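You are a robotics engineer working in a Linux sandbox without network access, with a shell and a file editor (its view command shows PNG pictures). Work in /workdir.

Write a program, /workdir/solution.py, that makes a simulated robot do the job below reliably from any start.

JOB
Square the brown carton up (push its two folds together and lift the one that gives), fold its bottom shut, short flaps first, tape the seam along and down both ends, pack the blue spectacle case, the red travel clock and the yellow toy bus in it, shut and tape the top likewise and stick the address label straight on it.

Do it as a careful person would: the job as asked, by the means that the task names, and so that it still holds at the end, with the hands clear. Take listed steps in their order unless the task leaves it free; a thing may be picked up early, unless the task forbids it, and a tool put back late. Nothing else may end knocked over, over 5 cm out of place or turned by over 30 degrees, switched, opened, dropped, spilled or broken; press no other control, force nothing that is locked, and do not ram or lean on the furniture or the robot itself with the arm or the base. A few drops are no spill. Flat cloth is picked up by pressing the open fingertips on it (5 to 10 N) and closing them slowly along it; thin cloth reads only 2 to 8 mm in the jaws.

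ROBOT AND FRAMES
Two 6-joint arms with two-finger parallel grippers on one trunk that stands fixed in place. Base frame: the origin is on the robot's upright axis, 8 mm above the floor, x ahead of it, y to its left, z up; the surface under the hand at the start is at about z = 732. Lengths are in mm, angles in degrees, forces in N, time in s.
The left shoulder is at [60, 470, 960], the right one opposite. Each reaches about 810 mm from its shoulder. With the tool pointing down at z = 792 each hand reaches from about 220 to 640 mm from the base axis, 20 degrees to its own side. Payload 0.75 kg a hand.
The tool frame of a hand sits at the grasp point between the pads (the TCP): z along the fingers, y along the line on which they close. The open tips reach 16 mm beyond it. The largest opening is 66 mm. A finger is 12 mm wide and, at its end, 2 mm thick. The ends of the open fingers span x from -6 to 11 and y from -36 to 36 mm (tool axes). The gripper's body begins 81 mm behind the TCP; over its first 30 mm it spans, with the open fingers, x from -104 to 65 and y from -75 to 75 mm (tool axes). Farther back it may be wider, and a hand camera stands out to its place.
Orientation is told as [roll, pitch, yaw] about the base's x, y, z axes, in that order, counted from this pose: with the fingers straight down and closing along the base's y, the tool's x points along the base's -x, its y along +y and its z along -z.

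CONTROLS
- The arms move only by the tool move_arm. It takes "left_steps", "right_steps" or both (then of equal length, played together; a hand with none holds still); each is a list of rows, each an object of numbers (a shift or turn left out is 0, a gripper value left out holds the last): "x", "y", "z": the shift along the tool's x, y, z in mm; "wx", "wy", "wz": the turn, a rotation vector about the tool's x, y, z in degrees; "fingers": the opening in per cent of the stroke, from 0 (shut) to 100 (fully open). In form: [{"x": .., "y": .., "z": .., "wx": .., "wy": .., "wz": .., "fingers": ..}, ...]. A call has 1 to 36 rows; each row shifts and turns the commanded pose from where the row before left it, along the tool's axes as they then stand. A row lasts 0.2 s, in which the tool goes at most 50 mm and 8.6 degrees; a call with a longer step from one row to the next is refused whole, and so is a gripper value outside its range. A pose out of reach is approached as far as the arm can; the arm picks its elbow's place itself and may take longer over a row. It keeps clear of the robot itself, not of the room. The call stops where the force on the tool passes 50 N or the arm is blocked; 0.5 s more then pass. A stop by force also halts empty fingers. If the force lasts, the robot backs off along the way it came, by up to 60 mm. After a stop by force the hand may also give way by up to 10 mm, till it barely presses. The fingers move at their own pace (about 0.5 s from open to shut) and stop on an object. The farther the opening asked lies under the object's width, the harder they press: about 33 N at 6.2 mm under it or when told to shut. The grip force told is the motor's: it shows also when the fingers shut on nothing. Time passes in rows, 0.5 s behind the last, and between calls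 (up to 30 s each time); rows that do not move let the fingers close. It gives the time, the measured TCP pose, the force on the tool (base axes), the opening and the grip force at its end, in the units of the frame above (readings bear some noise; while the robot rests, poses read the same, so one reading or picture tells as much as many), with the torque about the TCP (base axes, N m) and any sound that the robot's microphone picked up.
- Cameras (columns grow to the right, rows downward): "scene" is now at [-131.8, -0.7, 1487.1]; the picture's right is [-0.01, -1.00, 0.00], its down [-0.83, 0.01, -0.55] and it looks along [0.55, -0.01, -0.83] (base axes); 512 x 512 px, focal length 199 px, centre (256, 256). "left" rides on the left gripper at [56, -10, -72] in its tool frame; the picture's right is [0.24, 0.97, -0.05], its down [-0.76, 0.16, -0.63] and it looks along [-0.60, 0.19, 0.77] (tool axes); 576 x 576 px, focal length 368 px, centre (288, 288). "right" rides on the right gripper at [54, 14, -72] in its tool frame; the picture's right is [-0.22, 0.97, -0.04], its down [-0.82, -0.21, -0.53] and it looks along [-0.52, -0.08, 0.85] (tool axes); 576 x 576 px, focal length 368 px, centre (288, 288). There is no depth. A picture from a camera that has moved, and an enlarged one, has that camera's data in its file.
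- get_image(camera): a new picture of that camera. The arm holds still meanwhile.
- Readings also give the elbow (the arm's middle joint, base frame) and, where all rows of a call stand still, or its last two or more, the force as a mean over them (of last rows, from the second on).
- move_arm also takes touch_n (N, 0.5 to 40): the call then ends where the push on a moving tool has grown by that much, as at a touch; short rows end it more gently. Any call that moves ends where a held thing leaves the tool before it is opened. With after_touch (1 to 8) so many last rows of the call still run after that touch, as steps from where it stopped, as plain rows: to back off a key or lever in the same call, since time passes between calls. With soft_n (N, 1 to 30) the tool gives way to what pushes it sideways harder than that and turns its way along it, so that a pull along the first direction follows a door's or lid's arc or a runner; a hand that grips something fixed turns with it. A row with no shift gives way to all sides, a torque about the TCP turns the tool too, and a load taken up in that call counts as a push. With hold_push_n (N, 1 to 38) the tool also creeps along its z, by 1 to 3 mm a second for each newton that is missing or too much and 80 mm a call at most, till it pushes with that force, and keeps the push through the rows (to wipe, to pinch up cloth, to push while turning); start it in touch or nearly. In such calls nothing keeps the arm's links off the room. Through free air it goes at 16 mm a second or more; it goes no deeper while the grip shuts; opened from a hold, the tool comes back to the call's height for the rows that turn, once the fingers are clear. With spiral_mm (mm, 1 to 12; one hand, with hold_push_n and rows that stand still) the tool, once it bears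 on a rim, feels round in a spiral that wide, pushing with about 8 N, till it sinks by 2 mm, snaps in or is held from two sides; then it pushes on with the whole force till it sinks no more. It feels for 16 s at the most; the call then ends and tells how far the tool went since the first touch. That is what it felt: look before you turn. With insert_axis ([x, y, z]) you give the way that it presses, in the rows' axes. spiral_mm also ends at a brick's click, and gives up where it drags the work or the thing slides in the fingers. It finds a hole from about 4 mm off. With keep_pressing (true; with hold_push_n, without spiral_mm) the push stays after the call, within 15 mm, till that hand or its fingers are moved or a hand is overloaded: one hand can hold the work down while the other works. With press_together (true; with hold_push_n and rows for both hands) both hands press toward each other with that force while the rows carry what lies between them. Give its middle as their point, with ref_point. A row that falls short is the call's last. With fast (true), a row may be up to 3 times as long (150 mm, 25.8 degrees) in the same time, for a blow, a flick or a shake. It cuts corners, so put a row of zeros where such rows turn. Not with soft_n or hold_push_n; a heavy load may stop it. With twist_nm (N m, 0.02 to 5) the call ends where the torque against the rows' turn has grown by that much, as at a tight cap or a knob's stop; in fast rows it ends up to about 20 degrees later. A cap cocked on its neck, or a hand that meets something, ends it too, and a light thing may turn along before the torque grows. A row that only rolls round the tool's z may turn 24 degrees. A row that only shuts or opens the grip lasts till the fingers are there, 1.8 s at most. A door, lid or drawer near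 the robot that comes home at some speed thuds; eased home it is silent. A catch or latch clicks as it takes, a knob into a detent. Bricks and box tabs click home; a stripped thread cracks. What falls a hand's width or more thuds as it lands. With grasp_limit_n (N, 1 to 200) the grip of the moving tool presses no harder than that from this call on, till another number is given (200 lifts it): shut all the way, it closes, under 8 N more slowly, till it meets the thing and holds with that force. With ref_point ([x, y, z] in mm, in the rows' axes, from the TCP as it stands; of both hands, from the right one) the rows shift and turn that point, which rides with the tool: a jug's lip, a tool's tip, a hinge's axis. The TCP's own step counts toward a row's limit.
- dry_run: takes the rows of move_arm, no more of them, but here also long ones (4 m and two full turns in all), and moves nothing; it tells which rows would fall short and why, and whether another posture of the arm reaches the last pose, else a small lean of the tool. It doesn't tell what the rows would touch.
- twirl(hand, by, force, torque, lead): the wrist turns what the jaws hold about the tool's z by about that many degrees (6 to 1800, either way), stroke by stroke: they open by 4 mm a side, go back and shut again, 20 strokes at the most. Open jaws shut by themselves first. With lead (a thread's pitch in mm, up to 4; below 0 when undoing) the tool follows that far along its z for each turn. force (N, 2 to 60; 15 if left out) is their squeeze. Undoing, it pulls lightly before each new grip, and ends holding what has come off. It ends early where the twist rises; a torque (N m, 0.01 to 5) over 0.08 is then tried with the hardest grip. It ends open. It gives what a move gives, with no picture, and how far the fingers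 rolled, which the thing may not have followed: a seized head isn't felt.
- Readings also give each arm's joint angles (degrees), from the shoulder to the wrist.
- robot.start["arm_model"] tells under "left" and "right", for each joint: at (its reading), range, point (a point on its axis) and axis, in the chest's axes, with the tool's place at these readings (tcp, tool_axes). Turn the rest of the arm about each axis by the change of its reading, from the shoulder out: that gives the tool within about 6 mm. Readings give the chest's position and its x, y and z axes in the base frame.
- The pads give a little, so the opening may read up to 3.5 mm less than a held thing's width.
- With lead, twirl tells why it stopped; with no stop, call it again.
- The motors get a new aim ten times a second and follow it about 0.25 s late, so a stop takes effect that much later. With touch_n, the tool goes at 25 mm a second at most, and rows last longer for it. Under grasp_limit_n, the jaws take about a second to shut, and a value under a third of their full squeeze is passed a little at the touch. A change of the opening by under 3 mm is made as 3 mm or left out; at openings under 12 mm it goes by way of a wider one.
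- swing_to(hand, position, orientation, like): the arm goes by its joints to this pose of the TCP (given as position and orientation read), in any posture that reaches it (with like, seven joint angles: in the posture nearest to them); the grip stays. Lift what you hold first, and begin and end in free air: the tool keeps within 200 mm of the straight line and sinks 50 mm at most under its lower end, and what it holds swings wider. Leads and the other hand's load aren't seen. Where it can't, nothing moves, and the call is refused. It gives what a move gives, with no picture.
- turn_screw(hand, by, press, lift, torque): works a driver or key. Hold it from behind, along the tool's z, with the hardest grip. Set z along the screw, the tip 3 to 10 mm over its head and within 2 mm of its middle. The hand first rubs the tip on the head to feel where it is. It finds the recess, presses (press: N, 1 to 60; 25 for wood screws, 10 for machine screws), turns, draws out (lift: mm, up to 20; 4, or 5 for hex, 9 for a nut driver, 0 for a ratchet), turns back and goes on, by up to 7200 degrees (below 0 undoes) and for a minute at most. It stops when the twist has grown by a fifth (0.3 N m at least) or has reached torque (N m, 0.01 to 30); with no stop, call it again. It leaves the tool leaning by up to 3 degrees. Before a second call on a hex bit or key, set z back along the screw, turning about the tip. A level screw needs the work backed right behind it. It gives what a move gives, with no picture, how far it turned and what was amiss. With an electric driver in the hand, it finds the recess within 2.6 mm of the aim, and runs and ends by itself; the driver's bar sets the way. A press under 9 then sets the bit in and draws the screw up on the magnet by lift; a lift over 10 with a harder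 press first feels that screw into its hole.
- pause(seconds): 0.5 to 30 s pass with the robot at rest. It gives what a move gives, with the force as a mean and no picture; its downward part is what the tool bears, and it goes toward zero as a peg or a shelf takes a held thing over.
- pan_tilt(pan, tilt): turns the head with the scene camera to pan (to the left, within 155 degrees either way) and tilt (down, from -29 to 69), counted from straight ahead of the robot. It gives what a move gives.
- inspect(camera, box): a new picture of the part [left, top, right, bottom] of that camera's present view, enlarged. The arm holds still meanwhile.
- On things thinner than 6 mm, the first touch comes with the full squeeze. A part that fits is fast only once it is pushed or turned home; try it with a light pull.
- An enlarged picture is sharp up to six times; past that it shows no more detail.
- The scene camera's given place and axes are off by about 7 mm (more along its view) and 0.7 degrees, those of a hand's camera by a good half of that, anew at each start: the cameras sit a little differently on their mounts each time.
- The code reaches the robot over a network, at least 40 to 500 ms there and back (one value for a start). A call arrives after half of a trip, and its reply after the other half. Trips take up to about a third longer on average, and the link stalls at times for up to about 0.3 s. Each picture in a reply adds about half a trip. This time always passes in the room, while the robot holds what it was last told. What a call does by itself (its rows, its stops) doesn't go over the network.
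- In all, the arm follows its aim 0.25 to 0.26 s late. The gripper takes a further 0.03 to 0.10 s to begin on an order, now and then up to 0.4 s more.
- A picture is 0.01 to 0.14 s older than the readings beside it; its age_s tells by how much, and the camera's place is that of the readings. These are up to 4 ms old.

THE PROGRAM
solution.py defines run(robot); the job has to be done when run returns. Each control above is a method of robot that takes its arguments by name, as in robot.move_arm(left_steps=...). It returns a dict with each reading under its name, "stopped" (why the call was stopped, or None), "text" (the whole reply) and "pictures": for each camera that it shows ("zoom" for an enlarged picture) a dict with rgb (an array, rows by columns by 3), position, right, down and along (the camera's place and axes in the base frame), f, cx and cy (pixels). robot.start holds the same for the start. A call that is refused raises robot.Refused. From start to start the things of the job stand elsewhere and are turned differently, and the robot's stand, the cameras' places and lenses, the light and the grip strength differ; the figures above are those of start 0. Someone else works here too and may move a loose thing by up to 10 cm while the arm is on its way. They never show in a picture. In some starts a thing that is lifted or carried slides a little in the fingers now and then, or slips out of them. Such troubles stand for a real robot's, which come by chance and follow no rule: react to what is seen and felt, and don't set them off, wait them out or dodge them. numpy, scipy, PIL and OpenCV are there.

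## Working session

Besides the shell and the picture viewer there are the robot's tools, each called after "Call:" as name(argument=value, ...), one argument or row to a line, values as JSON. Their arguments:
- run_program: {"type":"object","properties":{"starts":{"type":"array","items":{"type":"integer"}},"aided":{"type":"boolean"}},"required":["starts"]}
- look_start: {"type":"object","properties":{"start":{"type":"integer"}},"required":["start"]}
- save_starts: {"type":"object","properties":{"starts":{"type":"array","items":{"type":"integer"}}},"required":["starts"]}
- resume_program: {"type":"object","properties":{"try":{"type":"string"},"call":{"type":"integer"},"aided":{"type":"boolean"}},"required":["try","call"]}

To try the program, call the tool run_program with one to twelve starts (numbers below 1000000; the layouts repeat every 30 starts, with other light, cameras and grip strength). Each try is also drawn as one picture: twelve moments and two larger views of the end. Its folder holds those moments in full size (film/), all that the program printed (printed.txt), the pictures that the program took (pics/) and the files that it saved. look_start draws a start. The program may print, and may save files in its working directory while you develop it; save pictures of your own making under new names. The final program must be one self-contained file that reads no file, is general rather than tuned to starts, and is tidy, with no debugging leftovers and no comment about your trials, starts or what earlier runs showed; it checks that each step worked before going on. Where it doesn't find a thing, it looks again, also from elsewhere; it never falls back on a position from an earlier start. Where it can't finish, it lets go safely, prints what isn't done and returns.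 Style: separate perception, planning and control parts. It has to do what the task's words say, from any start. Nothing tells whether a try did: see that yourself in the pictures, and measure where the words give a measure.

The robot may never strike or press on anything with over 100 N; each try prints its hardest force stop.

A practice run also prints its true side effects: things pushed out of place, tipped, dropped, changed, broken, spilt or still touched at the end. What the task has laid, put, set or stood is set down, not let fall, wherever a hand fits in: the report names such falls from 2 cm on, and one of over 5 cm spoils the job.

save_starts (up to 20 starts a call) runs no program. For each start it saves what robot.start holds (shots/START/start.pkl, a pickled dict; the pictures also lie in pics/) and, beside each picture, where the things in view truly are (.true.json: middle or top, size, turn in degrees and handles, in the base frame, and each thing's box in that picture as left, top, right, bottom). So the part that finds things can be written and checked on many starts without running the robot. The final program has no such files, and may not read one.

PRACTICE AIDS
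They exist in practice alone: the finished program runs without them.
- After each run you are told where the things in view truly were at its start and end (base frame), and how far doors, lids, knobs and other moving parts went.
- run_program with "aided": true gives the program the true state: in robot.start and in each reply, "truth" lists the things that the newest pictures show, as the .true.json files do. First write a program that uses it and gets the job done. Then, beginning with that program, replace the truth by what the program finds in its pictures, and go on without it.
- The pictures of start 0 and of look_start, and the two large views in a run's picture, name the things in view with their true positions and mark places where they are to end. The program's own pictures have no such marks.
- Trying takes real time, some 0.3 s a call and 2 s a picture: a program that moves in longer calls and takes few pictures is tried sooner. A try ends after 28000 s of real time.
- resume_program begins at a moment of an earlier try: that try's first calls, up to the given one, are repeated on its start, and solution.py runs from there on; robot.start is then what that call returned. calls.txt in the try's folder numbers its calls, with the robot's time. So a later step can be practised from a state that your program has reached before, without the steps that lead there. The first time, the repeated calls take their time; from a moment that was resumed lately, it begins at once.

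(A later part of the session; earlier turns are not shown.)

```bash
cd /workdir; sed -n 158,179p src/d_match.py; sed -n 78,139p src/g_scene.py; grep -n "def hand_view" -A8 src/m_control.py | cut -d- -f2-; grep -n "def straddle" -A22 src/n_hands.py | cut -d- -f2-; ls runs/140_start194 | grep -i "hand\|right\|taped" ; ls runs/1[34]*/pics/*right.png | grep -v 000_ | wc -l
```

```text
class Colours:
    """Soft masks of some colours, judged against the surroundings of a point."""

    def __init__(self, picture, near):
        level = np.log(cv2.GaussianBlur(picture.rgb.astype(np.float32), (0, 0), 1.0) + 12)
        red, warm = level[..., 0] - level[..., 1], level[..., 0] - level[..., 2]
        bright = level.max(2)
        nearby = np.ones((int(44 * picture.scale(near)) | 1,) * 2, np.uint8)
        brightest = cv2.dilate(bright, nearby)
        table = picture.cover([area(near + (50, 0, 0), 150, 150, 150)]) & ~picture.hidden
        self.red = np.clip((red - np.median(red[table]) - 0.15) / 0.35, 0, 1)
        self.warmth, self.yellowness = warm, level[..., 1] - level[..., 2]
        rosy = red - self.yellowness
        pink = np.clip((rosy - np.median(rosy[table]) - 0.12) / 0.2, 0, 1) * np.clip((red - 0.2) / 0.2, 0, 1)
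        self.glossy_red = np.maximum(self.red, pink)
        self.blue = np.clip((-warm - 0.05) / 0.3, 0, 1)
        self.glossy_blue = cv2.dilate(self.blue, nearby) * np.clip((np.median(warm[table]) - warm) / 0.25, 0, 1)
        self.dark = np.clip((brightest - bright - 0.2) / 0.4, 0, 1)
        self.warm = np.clip(warm / 0.2, 0, 1) * (1 - self.dark)
        self.pale = np.clip(2 - 2.5 * np.abs(warm) / max(np.median(warm[table]), 0.5), 0, 1) * (1 - self.dark)
        self.amber = np.clip((self.yellowness - np.median(self.yellowness[table])) / 0.3, 0, 1)

    def top(self, lowered=0.0):
        return Box(upright(0, 0, self.table - lowered, 0), vec(-2e3, -2e3, -500), vec(2e3, 2e3, 0))

    def survey(self):
        """Find what is on the table; gives the name of the first thing that is missing, but for the items."""
        def find(finder, kind, places):
            thing = self._masked(finder, kind).find(kind, places)
            self.things.update({kind: thing} if thing else {})
            return thing

        self.things, self.carton, ahead = {}, None, vec(480, -170, self.table)
        whole = Finder(self.view(ahead, 860), ahead)
        whole.edges.ignore(grown(whole.picture.hidden, 8))
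        for kind, offset, reach in ((LEAFLET, (160, -130, 0), (200, 380)), (TABLE, (80, -10, 0), (170, 320))):
            if not find(whole, kind, area(ahead + offset, *reach, 8)):
                return kind.name
        left, right = (Finder(self.view(point, reach), point) for point, reach in
                       zip(self.things[TABLE].pose.at([(-130, 330, 0), (-130, -200, 0)]), (400, 460)))
        for finder, kind in ((left, LABEL), (left, CASE), (left, CLOCK), (left, BUS), (right, GUN)):
            if not find(finder, kind, self.places(finder.near, 440, 6)) and kind not in ITEMS:
                return kind.name
        edges = self._masked(right, Carton).edges
        edges.ignore_grain()
        self.carton = match_carton(edges, Carton.flat(upright(*right.near + (-30, 250, 0), -90)), 280, 60, 0, 0)
        return None if edges.quality(self.carton.lines(edges.picture))[0] > 0.17 else 'carton'

    def _masked(self, finder, sought):
        """A finder that is blind to the things that could be taken for the one sought."""
        others = set(self.things) - self.taken - {sought, sought not in ITEMS and TABLE, sought is GUN and LEAFLET}
        finder.ignore([solid for other in others for solid in self.solids(other)])
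        finder.ignore(self.carton.solids() if self.carton else [])
        return finder

    def is_gone(self, kind):
        """Whether a thing's outline is missing where the hand leaves it in view."""
        thing = self.things[kind]
        finder = self._masked(Finder(self.view(thing.middle, 130 + 0.4 * thing.size[0]), thing.middle), kind)
        quality, length = finder.edges.quality(thing.lines(finder.picture))
        log('there', round(quality, 2), round(length))
        return length > 40 and quality < 0.18

    def find_in(self, picture, kind, near, reach):
        """Find a thing in a picture, within some mm of a point."""
        finder, places = self._masked(Finder(picture, near), kind), self.places(near, reach, 5)
        found = [finder.find(each, places) for each in (GUNS if kind is GUN else [kind])]
        log('fits', [each and round(each.score, 2) for each in found])
        thing = max(filter(None, found), key=lambda each: each.score, default=None)
        if thing:
            old, alike = self.things.get(kind, thing), {CLOCK: 90, CASE: 180, BUS: 180}.get(kind, 360)
            yaw = old.pose.yaw + wrap(thing.pose.yaw - old.pose.yaw, alike)
            self.things[kind] = thing = thing._replace(pose=upright(*thing.pose.p, yaw))
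        log('found', kind.name, thing and (f0(thing.middle), round(thing.pose.yaw), round(thing.score, 2)))
        return thing

    def suppose_under(self, kind, point):
        """Take a thing to have fallen from a point."""
        if kind in self.things:
            thing = self.things[kind]
            self.things[kind] = thing._replace(pose=thing.pose.shifted((point - thing.middle) * (1, 1, 0)))

    def look_for(self, kind):
        """Find a thing again: near where it was, else farther off and then in a closer picture."""
166:    def hand_view(self, side):
        """A picture from a hand's camera, likewise."""
        arm, picture = self.arms[side], Picture.from_reply(self.robot.get_image(camera=side)['pictures'][side])
        picture.camera = arm.pose @ arm.forward(arm.q_read).inverse() @ picture.camera
        picture.hidden = picture.cover(hand_solids(arm.pose, arm.width)[:2] + TRUNK_SOLIDS, 15)
        return picture


181:    def straddle(self, side, kind, pose, width):
        """Bring the open fingers down on either side of a thing. They feel their way, lest they tip and wedge it."""
        def sinks_to(goal):
            return self.rig.move(step=8, touch_n=15, **{side: goal}) and self.arms[side].shortfall[2] > -6

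        self.travel(side, from_above(pose)[0], width)
        if self.scene.is_gone(kind):
            raise Mishap(f'the {kind.name} is not where it was')
        for aside in (0, 5, -5):
            beside = pose.shifted(aside * pose.R[:, 1])
            if aside:
                self.rig.move(step=8, **{side: [self.arms[side].pose.shifted(10 * UP), from_above(beside)[0]]})
            if sinks_to(beside.shifted(11 * UP)) and sinks_to(beside):
                return
        self.withdraw(side, 80)
        raise Mishap(f'a finger came down on the {kind.name}')

    def pick_up(self, thing, grasp):
        """Take an item in the left hand."""
        self.scene.things[thing.kind] = thing
        pose = thing.pose @ grasp
        self.straddle('left', thing.kind, pose, WIDEST)
        self.grasp('left', thing.kind, Load.held_by(pose, [thing.box], ITEM_WEIGHT), thing.size[1])
p209_seam_is_taped.pkl
p209_seam_is_taped.png
p211_hand.pkl
p211_hand.png
p440_seam_is_taped.pkl
p440_seam_is_taped.png
p442_hand.pkl
p442_hand.png
67
```

```bash
cd /workdir && wc -l src/*.py && cat src/e_things.py && cat src/l_plan_gun.py && cat src/o_gun.py
```

```text
   160 src/a_geom.py
   180 src/b_robot.py
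   172 src/c_picture.py
   180 src/d_match.py
   181 src/e_things.py
   150 src/f_carton.py
   226 src/g_scene.py
   139 src/h_plan.py
   332 src/i_plan_steps.py
   396 src/j_plan_flaps.py
   129 src/k_plan_pack.py
    98 src/l_plan_gun.py
   173 src/m_control.py
   300 src/n_hands.py
   147 src/o_gun.py
   156 src/p_job.py
   237 src/q_job.py
   215 src/r_job.py
    44 src/y_main.py
   104 src/z_dev.py
  3719 total
# ======================================================================================
# Perception: the rigid things on the table
# ======================================================================================

def rounded_block(low, high, radius):
    octant = np.array([unit(v) for v in itertools.product((0, 1), repeat=3) if any(v)])
    signs = box_corners((-1, -1, -1), (1, 1, 1))
    inner = box_corners(np.add(low, radius), np.subtract(high, radius))
    return (inner[:, None] + radius * signs[:, None] * octant).reshape(-1, 3)


def drum(x, y, radius, *heights):
    turn = np.arange(0, 360, 15)
    return np.vstack([np.column_stack([x + radius * cos(turn), y + radius * sin(turn), 0 * turn + z]) for z in heights])


class Kind:
    """What a thing looks like: convex solids in its own frame (origin on the table), and coloured spots."""

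    def __init__(self, name, solids, spots, yaws, least, varies=False):
        self.name, self.solids, self.yaws, self.least, self.varies = name, solids, yaws, least, varies
        self.spots = {colour: np.array(points, float) for colour, points in spots.items()}
        self.low, self.high = np.vstack(solids).min(0) * (1, 1, 0), np.vstack(solids).max(0)
        self.spacing = float(np.clip(norm(self.high - self.low) / 22, 5, 30))
        self.parts = [np.vstack(solids)]

    def seen_from(self, eye):
        """What it looks like from a point in its own frame."""
        return self


CASE = Kind('spectacle case', [rounded_block((-76, -27.4, 0), (76, 27.4, 36), 14)],
            {'glossy_blue': grid((-55, -20, 20, 55), (-14, 14), (34,))}, np.arange(-90, 90, 10), 0.75, varies=True)
CLOCK = Kind('travel clock', [drum(0, 0, 23.5, 26), rounded_block((-27.3, -27.3, 0), (27.3, 27.3, 26), 5)],
             {'pale': drum(0, 0, 14, 26)[::4], 'red': grid((-23, 23), (-23, 23), (24,))},
             np.arange(-45, 45, 15), 0.7, varies=True)
BUS = Kind('toy bus', [drum(x, 9, 9, 17, 21) @ rot_x(90).T for x in (-30, 30)]
           + [rounded_block((-50, -18.5, 6), (50, 18.5, 40), 4)],
           {'dark': grid((-33, -27, 27, 33), (-20,), (9,)), 'warm': grid((-35, 0, 35), (-9, 9), (40,))},
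           np.arange(-180, 180, 10), 0.8, varies=True)
LABEL_LENGTH, LABEL_WIDTH, FEEDER_HEIGHT = 114.0, 76.0, 75.0
LABEL = Kind('address label', [grid((-57, 57), (-38, 38), (FEEDER_HEIGHT,))],
             {'pale': grid((-50, -10, 15, 50), (-32, 32), (FEEDER_HEIGHT,)),
              'dark': grid((0, 40, 66), (-47, 47), (FEEDER_HEIGHT,))}, np.arange(-80, 81, 8), 0.9)
LEAFLET = Kind('leaflet', [np.array([(x, y, z) for x, z in ((0, 3), (150, 264)) for y in (-210, 210)], float)],
               {'pale': [(150 * t, y, 264 * t) for t in (0.1, 0.35, 0.6) for y in (-190, 0, 190)]},
               np.arange(-40, 41, 4), 0.7)
TABLE = Kind('table', [grid((-350, 350), (-636, 636), (0,))], {}, np.arange(-24, 25, 1), 0.04)
ROLLER, ROLLER_RADIUS = vec(292, -27, 31), 13.0
HUB, GUN_GRIP = vec(184, 29, 55), vec(105, 0, 29)


class Gun(Kind):
    """The tape gun as it rests on one of its sides. In its own frame x runs from the handle to the roller."""

    PLATE = np.array([(111, 40, 0), (113, -15, 0), (291, -33, 0), (297, -24, 0), (216, 43, 0)], float)
    BODY = [drum(*HUB[:2], 53.2, 6, 55), np.array([(231, 55, 8), (231, 55, 55), (281, -33, 8), (281, -33, 55)], float),
            drum(*ROLLER[:2], 12.2, 8, 55), rounded_block((0, -13, 11), (127, 13, 47), 6)]

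    def __init__(self, slope, roll):
        def faces(z):
            return [drum(*HUB[:2], 37.5, z), drum(*HUB[:2], 53.5, z), drum(*ROLLER[:2], 12.5, z)]

        def look(nearest, **spots):
            return ('tape gun', [self.rest.at(solid) for solid in nearest + self.BODY],
                    {colour: self.rest.at(points) for colour, points in spots.items()}, np.arange(-180, 180, 6), 0.85)

        axes, handle = rot_y(-slope) @ rot_x(roll), grid((15, 40, 65), (0,), (29,))
        self.rest = Pose(-(np.vstack([self.PLATE, *self.BODY]) @ axes[2]).min() * UP, axes)
        super().__init__(*look([], glossy_red=handle, amber=drum(*HUB[:2], 45, 30)[::3]))
        self.face = Kind(*look(faces(55), glossy_red=np.vstack([handle, drum(*HUB[:2], 25, 55)[::3]])))
        self.back = Kind(*look([self.PLATE, *faces(6)], glossy_red=handle))
        crossed = [np.clip(self.BODY[0], HUB - reach, HUB + reach) for reach in ((54, 36, 55), (36, 54, 55))]
        self.parts = list(map(self.rest.at, [*crossed, *self.BODY[2:], box_corners((120, -20, 0), (280, 10, 58))]))
        self.handle_width = np.abs(axes[1]) @ (0, 26, 41)

    def seen_from(self, eye):
        facing = unit(self.rest.local(eye) - GUN_GRIP)[2]
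        return self.face if facing > 0.2 else self.back if facing < -0.2 else self


GUNS = GUN, GUN_ON_FACE, GUN_ON_ROLL, GUN_ON_ROLLER = Gun(0, 0), Gun(3, 177), Gun(22, -90), Gun(5, 90)
GUN_TIPPED = Gun(8, -102)       # from its face so far that it comes to rest on its roll


class Thing(namedtuple('Thing', 'kind pose stretch score')):
    """A thing as found: where it lies, and how much longer, wider and higher it is than its kind."""

    @property
    def key(self):
        """Its kind, whichever side it rests on."""
        return GUN if isinstance(self.kind, Gun) else self.kind

    def solids(self):
        return [self.pose.at(solid * self.stretch) for solid in self.kind.solids]

    def seen_in(self, picture):
        return self._replace(kind=self.kind.seen_from(self.pose.local(picture.camera.p)))

    def lines(self, picture):
        return silhouettes(picture, self.seen_in(picture).solids(), self.kind.spacing)

    @property
    def size(self):
        return (self.kind.high - self.kind.low) * self.stretch

    @property
    def box(self):
        return Box(self.pose, self.kind.low * self.stretch, self.kind.high * self.stretch)

    def boxes(self):
        """Blocks that stand on the table and hold its parts."""
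        parts = [part * self.stretch for part in self.kind.parts]
        return [Box(self.pose, part.min(0) * (1, 1, 0), part.max(0)) for part in parts]

    def outline(self):
        return np.vstack([edge_points(box.corners()) for box in self.boxes()])

    @property
    def middle(self):
        return self.box.corners().mean(0)

    def turns(self):
        """An item in each of the frames in which it has the same shape."""
        return [self._replace(pose=self.pose @ upright(0, 0, 0, turn))
                for turn in range(0, 360, 90 if self.kind is CLOCK else 180)]


class Finder:
    """Looks for things in one picture."""

    def __init__(self, picture, near):
        self.picture, self.near = picture, near
        self.edges, self.colours = Edges(picture, near), Colours(picture, near)

    def ignore(self, solids):
        self.edges.ignore(self.picture.cover(solids, 2))

    def tint(self, thing, shifts=np.zeros((1, 3))):
        shares = []
        for colour, spots in thing.seen_in(self.picture).kind.spots.items():
            pixels = self.picture.project(thing.pose.at(spots * thing.stretch) + shifts[:, None])
            seen = sample(self.edges.unseen, pixels) < 0.5
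            values = sample(getattr(self.colours, colour), pixels) * seen
            shares.append(values.sum(-1) / np.maximum(seen.sum(-1), 0.6 * len(spots)))
        return np.prod(shares, 0) ** (1 / len(shares)) if shares else np.zeros(len(shifts))

    def score(self, thing, level):
        return float(self.edges.mean(thing.lines(self.picture), level) + 0.7 * self.tint(thing)[0])

    def candidates(self, kind, places, count):
        """The likeliest (x, y, yaw) for a thing whose middle lies at one of some places."""
        found = []
        for yaw in kind.yaws:
            origin = places.mean(0) - rot_z(yaw) @ ((kind.low + kind.high) / 2 * (1, 1, 0))
            thing, shifts = Thing(kind, upright(*origin, yaw), np.ones(3), 0), places - places.mean(0)
            tint = self.tint(thing, shifts)
            shifts, tint = shifts[tint >= 0.6 * tint.max()], tint[tint >= 0.6 * tint.max()]
            scores = self.edges.mean(thing.lines(self.picture), 0, shifts) + 0.7 * tint
            found += [(scores[k], *(origin + shifts[k])[:2], yaw) for k in np.argsort(-scores)[:6]]
        return distinct(found, 15, count)

    def find(self, kind, places, count=3):
        """The best match for a kind of thing about some places on a level, or None."""
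        def build(v, score=0.0):
            return Thing(kind, upright(v[0], v[1], places[0, 2], v[2]), vec(v[3], v[3], v[4]), score)

        def judge(v, level):
            return self.score(build(v), level) - 3 * ((v[3] - 1) ** 2 + (v[4] - 1) ** 2)

        turn = 0.5 * (kind.yaws[1] - kind.yaws[0])
        strides = (4, 4, turn, 0.05 * kind.varies, 0.08 * kind.varies)
        fits = [climb(judge, (*start, 1, 1), strides) for start in self.candidates(kind, places, count)]
        values, score = max(fits, key=lambda fit: fit[1])
        return build(values, score) if score >= kind.least else None


def area(middle, reach_x, reach_y, step):
    return grid(steps(reach_x, step), steps(reach_y, step), (0,)) + middle


# ======================================================================================
# Planning: picking the tape gun up and laying it down
# ======================================================================================

def gun_way(gun, grasp):
    """The right hand's poses at a resting gun: on the handle, off it, and above it."""
    tool = gun.pose @ gun.kind.rest @ grasp
    off = tool @ upright(0, 0, -55 * (gun.kind is GUN_TIPPED), 0)
    return [tool, off, off.shifted(70 * UP)]


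def gun_slack(scene, gun, grasp):
    """How well the right hand can pick the gun up where it rests, or lay it down there."""
    room = Room('right', scene.boxes(but=[GUN]) + [scene.carton.box, scene.top()], 54)
    return 1.5 * room.slack(gun_way(gun, grasp)[::2])


def plan_gun_grasp(scene, gun):
    """A grasp with which the gun can be picked up and led along the seam; a little askew where the wrist needs it."""
    def slacks(grasp):
        yield gun_slack(scene, gun, grasp)
        yield 2 * taping_slack(scene.carton, scene.boxes(but=[GUN]), grasp)

    return best_of((Pose(GUN_GRIP, rot_z(turn) @ rot_x(cant) @ gun_grasp(lean).R)
                    for lean, turn, cant in around(GUN_LEANS, either_way(12, 4), either_way(8, 8))), least(slacks))


def handle_grasps(scene, gun, backs, leans):
    """All grasps that the right hand can take on the resting gun, so far back on its handle; the best first."""
    grasps, roll, rest = [], Blocks(gun.boxes()[:2]), gun.kind.rest
    for lean, back, spin, turn in around(leans, backs, (180, 0), either_way(8, 8)):
        grasp = rest.inverse() @ Pose(rest.at(GUN_GRIP - back * EX), rot_z(turn) @ tool_axes(0, lean, spin))
        if roll.gaps(gun_way(gun, grasp)[0].at(hand_points(54))).min() > 2 and gun_slack(scene, gun, grasp) > 0:
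            grasps.append(grasp)
    return sorted(grasps, key=lambda grasp: gun_slack(scene, gun, grasp) < 0.5)


def carrying_grasps(scene, gun):
    """Those with which it can be picked up."""
    return handle_grasps(scene, gun, (30,) if gun.kind is GUN_ON_FACE else (0, 30), (20, 10, 30, 0, -20, 45, -40))


def plan_gun_move(scene, grasps, goal):
    """The one of some grasps with which the gun can be laid down as a goal has it, and that goal."""
    return best_of(((grasp, goal) for grasp in grasps), lambda move: gun_slack(scene, goal, move[0]))


def plan_gun_rest(scene, grasps, kind=GUN, further=lambda gun: 1.0):
    """The same for a free place in the open, where the gun rests on some side and has slack for what is to follow."""
    blocks = Blocks(scene.boxes(but=[GUN]) + [scene.carton.box])
    points = Thing(kind, upright(0, 0, 0, 0), np.ones(3), 0).outline()

    def slacks(gun):
        yield scene.edge_distance(gun.pose.at(points)).min() / 30
        yield blocks.gaps(gun.pose.at(points)).min() / 25 - 0.6
        yield plan_gun_move(scene, grasps, gun).slack
        yield further(gun)

    places = (upright(400 + x, y - 560, scene.table, 40 + yaw) @ upright(-GUN_GRIP[0], 0, 0, 0)
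              for x, y, yaw in around(either_way(120, 40), either_way(150, 50), either_way(180, 20)))
    rest = best_of((Thing(kind, place, np.ones(3), 0) for place in places), least(slacks))
    return rest and plan_gun_move(scene, grasps, rest.option)


def toppled(gun, onto):
    """Where a gun that stands on edge comes to lie when it is pushed over, onto its plate or onto its face."""
    height = 42 if gun.kind is GUN_ON_ROLLER else 82
    aside = np.sign(gun.kind.rest.R[1, 2]) * (-height if onto is GUN else HUB[2] + height)
    return Thing(onto, gun.pose @ upright(0, aside, 0, 0), np.ones(3), 0)


def plan_toppling(scene, gun, onto=GUN):
    """That, and the right hand's poses for the push: high on the roll and rising with it, lest the gun slide."""
    fallen = toppled(gun, onto)
    if gun.kind in (GUN, GUN_ON_FACE) or least(functools.partial(resting_slacks, scene, gap=10))(fallen) <= 0:
        return Choice(None, 0.0)
    hub = (gun.pose @ gun.kind.rest @ upright(*HUB * (1, 1, onto is GUN), 0)).shifted(gun.pose.R @ (-18, 0, 27))
    push, boxes = unit(fallen.pose.p - gun.pose.p) + 0.45 * UP, scene.boxes(but=[GUN]) + [scene.carton.box]
    way = plan_drag('right', hub.shifted(-28 * push), hub.shifted(78 * push), boxes)
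    return way._replace(option=(fallen, way.option))


def plan_gun_tow(scene, gun):
    """A grasp on the handle's end of a gun that cannot be picked up, and where it is to be slid by that."""
    def slacks(moved):
        yield plan_gun_move(scene, grasps, moved).slack
        yield len(carrying_grasps(scene, moved)) / 12

    grasps = handle_grasps(scene, gun, (60, 85), (45, 60, 30, 10, -20))
    plan = plan_shift(scene, gun, slacks)
    return plan and plan_gun_move(scene, grasps, plan.option)


def plan_gun_pull(scene, gun):
    """Where it is to be slid by its roll, if the handle is out of reach."""
    return plan_pull(scene, gun, 'right', lambda moved: len(carrying_grasps(scene, moved)) / 6)


# ======================================================================================
# The job
# ======================================================================================

class GunHandling(Worker):
    """Taking the tape gun in the right hand, and putting it back."""

    gun_home, gun_is_out = None, False      # where the gun belongs, and whether it has been taken from there
    gun_taken = gun_seat = None             # the tool's pose in the gun's frame: as taken, and as last seen or felt

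    def gun_is_home(self):
        gun, home = self.scene.things[GUN], self.gun_home
        return home and norm(gun.middle - home.middle) < 28 and gun.pose.gap(home.pose)[1] < 16

    def take_gun(self, grasp, lift=50.0):
        gun = self.scene.things[GUN]
        self.straddle('right', GUN, gun_way(gun, grasp)[0], min(gun.kind.handle_width + 28, WIDEST))
        self.grasp('right', GUN, gun_load(grasp) if lift else NO_LOAD, gun.kind.handle_width)
        if not (self.gun_is_out or self.gun_is_home()):
            self.gun_home = gun
        self.gun_is_out, self.gun_taken, self.gun_seat = True, grasp, grasp
        self.shift({'right': lift * UP}, step=20)
        self.check_hold('right')

    def leave_gun(self, gun):
        self.release('right', min(self.arms['right'].width + 32, WIDEST))
        self.scene.things[GUN] = gun
        self.rig.move(step=15, right=gun_way(gun, self.gun_taken)[1:])

    def lay_gun(self, goal):
        tool = gun_way(goal, self.gun_taken)[0]
        self.travel('right', tool.shifted(50 * UP))
        self.set_down('right', tool, 11)
        self.leave_gun(goal)

    def topple_gun(self, fallen, way):
        self.travel('right', way[0], 0)
        self.rig.move(step=8, touch_n=15, right=way)
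        self.scene.things[GUN] = fallen

    def slide_gun(self):
        """Slide the gun to where it can be picked up. To be slid by its roll it had best lie flat."""
        gun = self.scene.things[GUN]
        if tow := plan_gun_tow(self.scene, gun):
            grasp, moved = tow.option
            self.take_gun(grasp, lift=0)
            self.rig.move(step=10, right=gun_way(moved, grasp)[0])
            self.leave_gun(moved)
        elif toppling := plan_toppling(self.scene, gun, GUN_ON_FACE):
            self.topple_gun(*toppling.option)
        elif pull := plan_gun_pull(self.scene, gun):
            moved, way = pull.option
            self.drag('right', way)
            self.scene.things[GUN] = moved
        else:
            raise Trouble('the tape gun is out of reach')

    def move_gun(self, plan):
        """Lay the gun elsewhere by a plan, or slide it if there is none."""
        if not plan:
            return self.slide_gun()
        grasp, goal = plan.option
        self.take_gun(grasp)
        self.lay_gun(goal)

    @persistent
    def find_gun(self):
        """Find the gun. If it has fallen on another side than its plate, turn it back, one side at a time."""
        self.park('left')
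        scene, gun = self.scene, self.find(GUN)
        if gun.kind is GUN:
            return gun
        if toppling := plan_toppling(scene, gun):
            self.topple_gun(*toppling.option)
        else:
            kind, grasps = GUN_TIPPED if gun.kind is GUN_ON_FACE else gun.kind, carrying_grasps(scene, gun)
            self.move_gun(plan_gun_rest(scene, grasps, kind, lambda moved: plan_toppling(scene, moved).slack)
                          or plan_gun_rest(scene, grasps, gun.kind))
        raise Mishap('the tape gun had to be turned over')

    @persistent
    def lay_gun_aside(self, spot):
        """Have the gun lie well away from a spot, till it is needed."""
        def slack(gun):
            return Blocks(gun.boxes()).gaps(spot[None]).min() / 50 - 2.8

        gun = self.find_gun()
        if not self.gun_is_out or slack(gun) < -0.4:
            self.move_gun(plan_gun_rest(self.scene, carrying_grasps(self.scene, gun), GUN, slack))
            self.find_gun()

    def see_gun_seat(self):
        arm = self.arms['right']
        gun = self.scene.look_at_gun(arm.pose @ gun_grasp().inverse())
        if gun:
            self.gun_seat = gun.inverse() @ arm.pose
            arm.load = gun_load(self.gun_seat)
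        return gun

    @persistent
    def wield_gun(self):
        """Hold the gun upright beside the carton and see how it sits in the jaws."""
        scene, was_held = self.scene, 'right' in self.held
        if not was_held:
            gun = self.find_gun()
            plan = plan_gun_grasp(scene, gun)
            if not plan:
                grasps = carrying_grasps(scene, gun)
                self.move_gun(plan_gun_rest(scene, grasps, GUN, lambda moved: gun_slack(scene, moved, gun_grasp()))
                              or plan_gun_rest(scene, grasps))
                raise Mishap('the tape gun had to be laid ready')
            self.take_gun(plan.option)
            self.pass_halt()
        self.travel('right', BESIDE_RIGHT_END.goal(scene.carton, self.gun_seat).pose)
        seen = self.from_elsewhere(self.see_gun_seat)
        slid = self.gun_seat.gap(self.gun_taken)[0] > (12 if was_held else 22)
        if not seen or slid:
            self.put_gun_down()
            raise Mishap('the tape gun has slid in the jaws')

    def pass_halt(self):
        halt = plan_gun_halt(self.scene, self.gun_seat)
        if halt:
            self.travel('right', halt.option)

    def put_gun_down(self):
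        if 'right' in self.held:
            grasps = [self.gun_taken]
            plan = plan_gun_move(self.scene, grasps, self.gun_home) or plan_gun_rest(self.scene, grasps)
            if not plan:
                raise Trouble('there is no place for the tape gun')
            self.pass_halt()
            self.lay_gun(plan.option[1])

    @persistent
    def put_gun_back(self):
        self.put_gun_down()
        scene, gun = self.scene, self.find_gun()
        if not self.gun_is_home():
            grasps, homing = (carrying_grasps(scene, each) for each in (gun, self.gun_home))
            self.move_gun(plan_gun_move(scene, grasps, self.gun_home)
                          or plan_gun_rest(scene, grasps, GUN, lambda moved: plan_gun_move(scene, homing, moved).slack)
                          or plan_gun_rest(scene, grasps))
            raise Mishap('the tape gun was not at its place')
        self.gun_is_out = False
```

```bash
cd /workdir && cat src/r_job.py
```

```text
class Taping(Folding):
    """Taping the seam with the gun in the right hand, while the left holds the carton."""

    half_taped = False

    def hold_down(self, planner):
        """Press on the long flaps with the left hand till they lie flat."""
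        above, down = planner(self.scene.carton, self.scene.boxes()).needed
        self.travel('left', above.pose, above.width)
        for more in (0, 6, 12):
            self.rig.move(step=8, rest=1, left=down._replace(push=down.push - more * UP))
            if abs(self.arms['left'].shortfall[2]) < 6:
                return
        raise Mishap('the long flaps do not lie flat')

    def twist_off(self):
        """Turn the left fingertips to and fro as they leave the board, which may cling to them."""
        pose = self.arms['left'].aim
        self.rig.move(step=10, left=[tip_pose(pose.at(TIP) + height * UP, pose.R @ rot_z(roll))
                                     for height, roll in ((3, 0), (7, 35), (11, -35), (30, 0))])

    def press_roller(self, tracks, effort):
        """Roll along some tracks; correct the gun's seat by where the carton is felt, and tell by how much."""
        arm, carton = self.arms['right'], self.scene.carton
        rolled = self.rig.move(step=6, turn=3, right=[track.goal(carton, self.gun_seat, effort) for track in tracks])
        self.check_hold('right')
        gun, inward = arm.pose @ self.gun_seat.inverse(), tracks[-1].inward(carton)
        sunk, felt = tracks[-1].sunk(carton, gun), tracks[-1].felt(carton, gun)
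        log('sunk', round(sunk, 1), f0(felt.at(ROLLER) - arm.pose.at(arm.load.contact)))
        aside = norm(np.cross(arm.shortfall, inward))
        if not rolled or aside > 18 or norm(felt.at(ROLLER) - arm.pose.at(arm.load.contact)) > 55:
            raise Mishap('the roller has left its way')
        self.gun_seat = felt.inverse() @ arm.pose
        return sunk

    def roll_along(self, stretches):
        """Go over a stretch again, and harder, if the roller has hardly borne.

        If no tape is heard to come off, the roller is first looked at and set on anew."""
        for stretch in stretches:
            self.rig.heard.clear()
            sunk, again = self.press_roller(stretch, 1.0), stretch[-2:]
            if 'rip' not in self.rig.heard:
                self.see_gun_seat()
                sunk = self.press_roller([track._replace(off=8) for track in again[::-1]] + again, 1.1)
            for allowed in (4, 14 if stretch[-1].normal else 4):
                if sunk > allowed:
                    sunk = self.press_roller(again, 1.1)

    def cut_tape(self):
        for track in CUTS:
            if 'snap' not in self.rig.heard[-1:]:
                self.rig.move(step=8, turn=2, right=track.goal(self.scene.carton, self.gun_seat, 0.7))

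    @persistent
    def draw_tape(self):
        scene = self.scene
        if self.half_taped:
            self.park('left')
            shapes = [scene.carton._replace(flaps=vec(angle, 90, angle, 90)) for angle in (FOLDED, 90)]
            self.find_carton(scene.carton, ['left'], shear=0, shapes=shapes)
        if not self.has_room(taping_slacks, but=[GUN]):
            if self.gun_is_out:
                self.put_gun_back()
            self.settle(taping_slacks)
        carton = scene.carton
        self.wield_gun()
        if taping_slack(carton, scene.boxes(), self.gun_seat) <= 0:
            scene.gun_droops = True
            self.put_gun_down()
            raise Mishap('the tape gun droops too far')
        self.travel('left', *plan_seam_hold(carton, scene.boxes()).needed[0][:2])
        self.check_unmoved(self.find_carton(carton, ['left'], shear=0).base, carton.base)
        scene.carton, self.half_taped = carton, True
        self.hold_down(plan_seam_hold)
        self.rig.move(step=12, right=[track.goal(carton, self.gun_seat) for track in ONTO_RIGHT_END])
        self.roll_along(UP_AND_OVER)
        scene.carton = carton = carton._replace(flaps=np.full(4, 90.0))
        self.shift({'left': 30 * UP}, step=10)
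        self.hold_down(plan_side_hold)
        self.roll_along(ON_AND_DOWN)
        self.cut_tape()
        self.rig.move(step=16, right=[track.goal(carton, self.gun_seat) for track in BACK_OVER])
        self.twist_off()
        self.half_taped = False

    def check_tape(self):
        plan = plan_end_view(self.look_over(self.scene.carton), self.scene.boxes())
        if not self.scene.seam_is_taped():
            raise Mishap('the tape has gaps')
        if plan:
            self.travel('right', plan.option, WIDEST)
            if not shows_tape(self.rig.hand_view('right'), self.scene.carton, RIGHT_END):
                raise Mishap('the tape does not reach down the right end')

    @persistent
    def tape_seam(self):
        self.draw_tape()
        self.put_gun_back()
        self.check_tape()


class Packing(Taping):
    """Putting the items in."""

    @persistent
    def pack_item(self, kind):
        scene = self.scene
        self.park(*SIDES)
        if scene.is_packed(kind):
            scene.taken.add(kind)
            return
        self.settle(filling_slacks)
        plan = plan_packing(scene, self.find(kind))
        if not plan:
            self.put_aside(kind)
            raise Mishap(f'the {kind.name} had to be laid ready')
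        thing, lean = plan.option
        grasp = packing_grasp(thing, lean)
        self.pick_up(thing, grasp)
        for _ in range(3):
            planned = scene.carton
            if packing_slack(planned, scene.fixtures(), thing, lean) <= 0:
                self.put_down(thing, thing.pose, grasp)
                raise Mishap('the carton has been moved out of reach')
            high, entering, low, tool = packing_way(planned, thing, lean)
            self.travel('left', high)
            if self.find_carton(planned, shear=0).base.gap(planned.base)[0] < 10 and not self.stood_back:
                break
        self.rig.move(step=12, left=[entering, low])
        self.check_hold('left')
        self.set_down('left', tool, 16)
        self.release('left', min(self.arms['left'].width + 9, WIDEST))
        self.rig.move(step=10, left=[tool.shifted(35 * packed_pose(planned, thing, lean).R[:, 2]), entering, high])
        scene.suppose_under(kind, tool.p)
        self.look_over(planned)
        if not scene.is_packed(kind) and scene.look_for(kind):
            raise Mishap(f'the {kind.name} is not in the carton')
        scene.taken.add(kind)

    def pack(self):
        for kind in ITEMS:
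            self.pack_item(kind)


class Labelling(Packing):
    """Sticking the label on: the left hand lays it down, the right one presses it."""

    @persistent
    def take_label(self):
        self.look_over(self.scene.carton)
        self.find(LABEL)
        grip = plan_label(self.scene, self.settle(labelling_slacks), self.scene.boxes()).needed
        near, before, *onto, peeled, lifted = grip.taking(self.scene)
        self.travel('left', near, 30)
        if self.scene.is_gone(LABEL):
            raise Mishap('the label is not where it was')
        self.rig.move(step=6, left=[before, *onto])
        self.rig.grip(left=0)
        self.rig.move(step=6, left=[peeled, lifted])
        return grip

    def bring_label(self, grip):
        """Carry the label to above its place on the carton; gives that place."""
        for _ in range(3):
            carton, boxes = self.scene.carton, self.scene.boxes()
            if min(laying_slack(carton, boxes, grip), plan_smoothing(carton, boxes).slack) <= 0:
                raise Trouble('the carton has been moved out of reach')
            self.arms['left'].load = HELD_LABEL
            self.travel('left', grip.laying(carton.rim @ LABEL_PLACE)[0])
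            self.arms['left'].load = NO_LOAD
            if self.find_carton(carton, ['right'], shear=0).base.gap(carton.base)[0] < 10:
                break
        return self.scene.carton.rim @ LABEL_PLACE

    @persistent
    def lay_label(self):
        """Lay the label on the carton, anew if it lies askew; gives the poses by which the hand lets go of it."""
        grip = self.take_label()
        aim = place = self.bring_label(grip)
        for tries_left in (2, 1, 0):
            self.rig.move(step=5, left=grip.laying(aim))
            seen = self.from_elsewhere(lambda: self.scene.look_at_label(place))
            if seen and (abs(seen.yaw - place.yaw) < 3 or not tries_left):
                return grip.leaving(aim)
            self.rig.move(step=5, left=grip.laying(aim)[::-1])
            if not seen:
                raise Mishap('the label has not come along')
            aim = place @ seen.inverse() @ aim

    def dab(self, spots, width, stay=False):
        """Press both right fingertips on the label at some spots along it."""
        carton = self.scene.carton
        axes = plan_smoothing(carton, self.scene.boxes()).needed
        goals = [Goal(tip_pose((carton.rim @ LABEL_PLACE).at((x, 0, height)), axes), width, -force * UP)
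                 for x in spots for height, force in ((9, 0), (0, 0), (0, 10), (0, 10), (0, 10), (0, 0), (9, 0))]
        if norm(self.arms['right'].tip - goals[0].pose.p) > 60:
            self.travel('right', goals[0].pose.shifted(40 * UP), width)
        self.rig.move(step=8, right=goals[:-2] if stay else goals)

    def stick_label(self):
        leaving = self.lay_label()
        self.dab((40, 14, -8), 44, stay=True)
        self.rig.grip(left=9)
        self.rig.move(step=4, left=leaving)
        self.shift({'right': 9 * UP}, step=8)
        self.dab(steps(48, 16), 54)
        self.dab(-steps(48, 16), 18)
        self.withdraw('right', 60)
        place = self.look_over(self.scene.carton).rim @ LABEL_PLACE
        seen = self.from_elsewhere(lambda: self.scene.look_at_label(place))
        if not seen or abs(seen.yaw - place.yaw) > 5:
            raise Trouble('the label does not lie straight on the carton')
```

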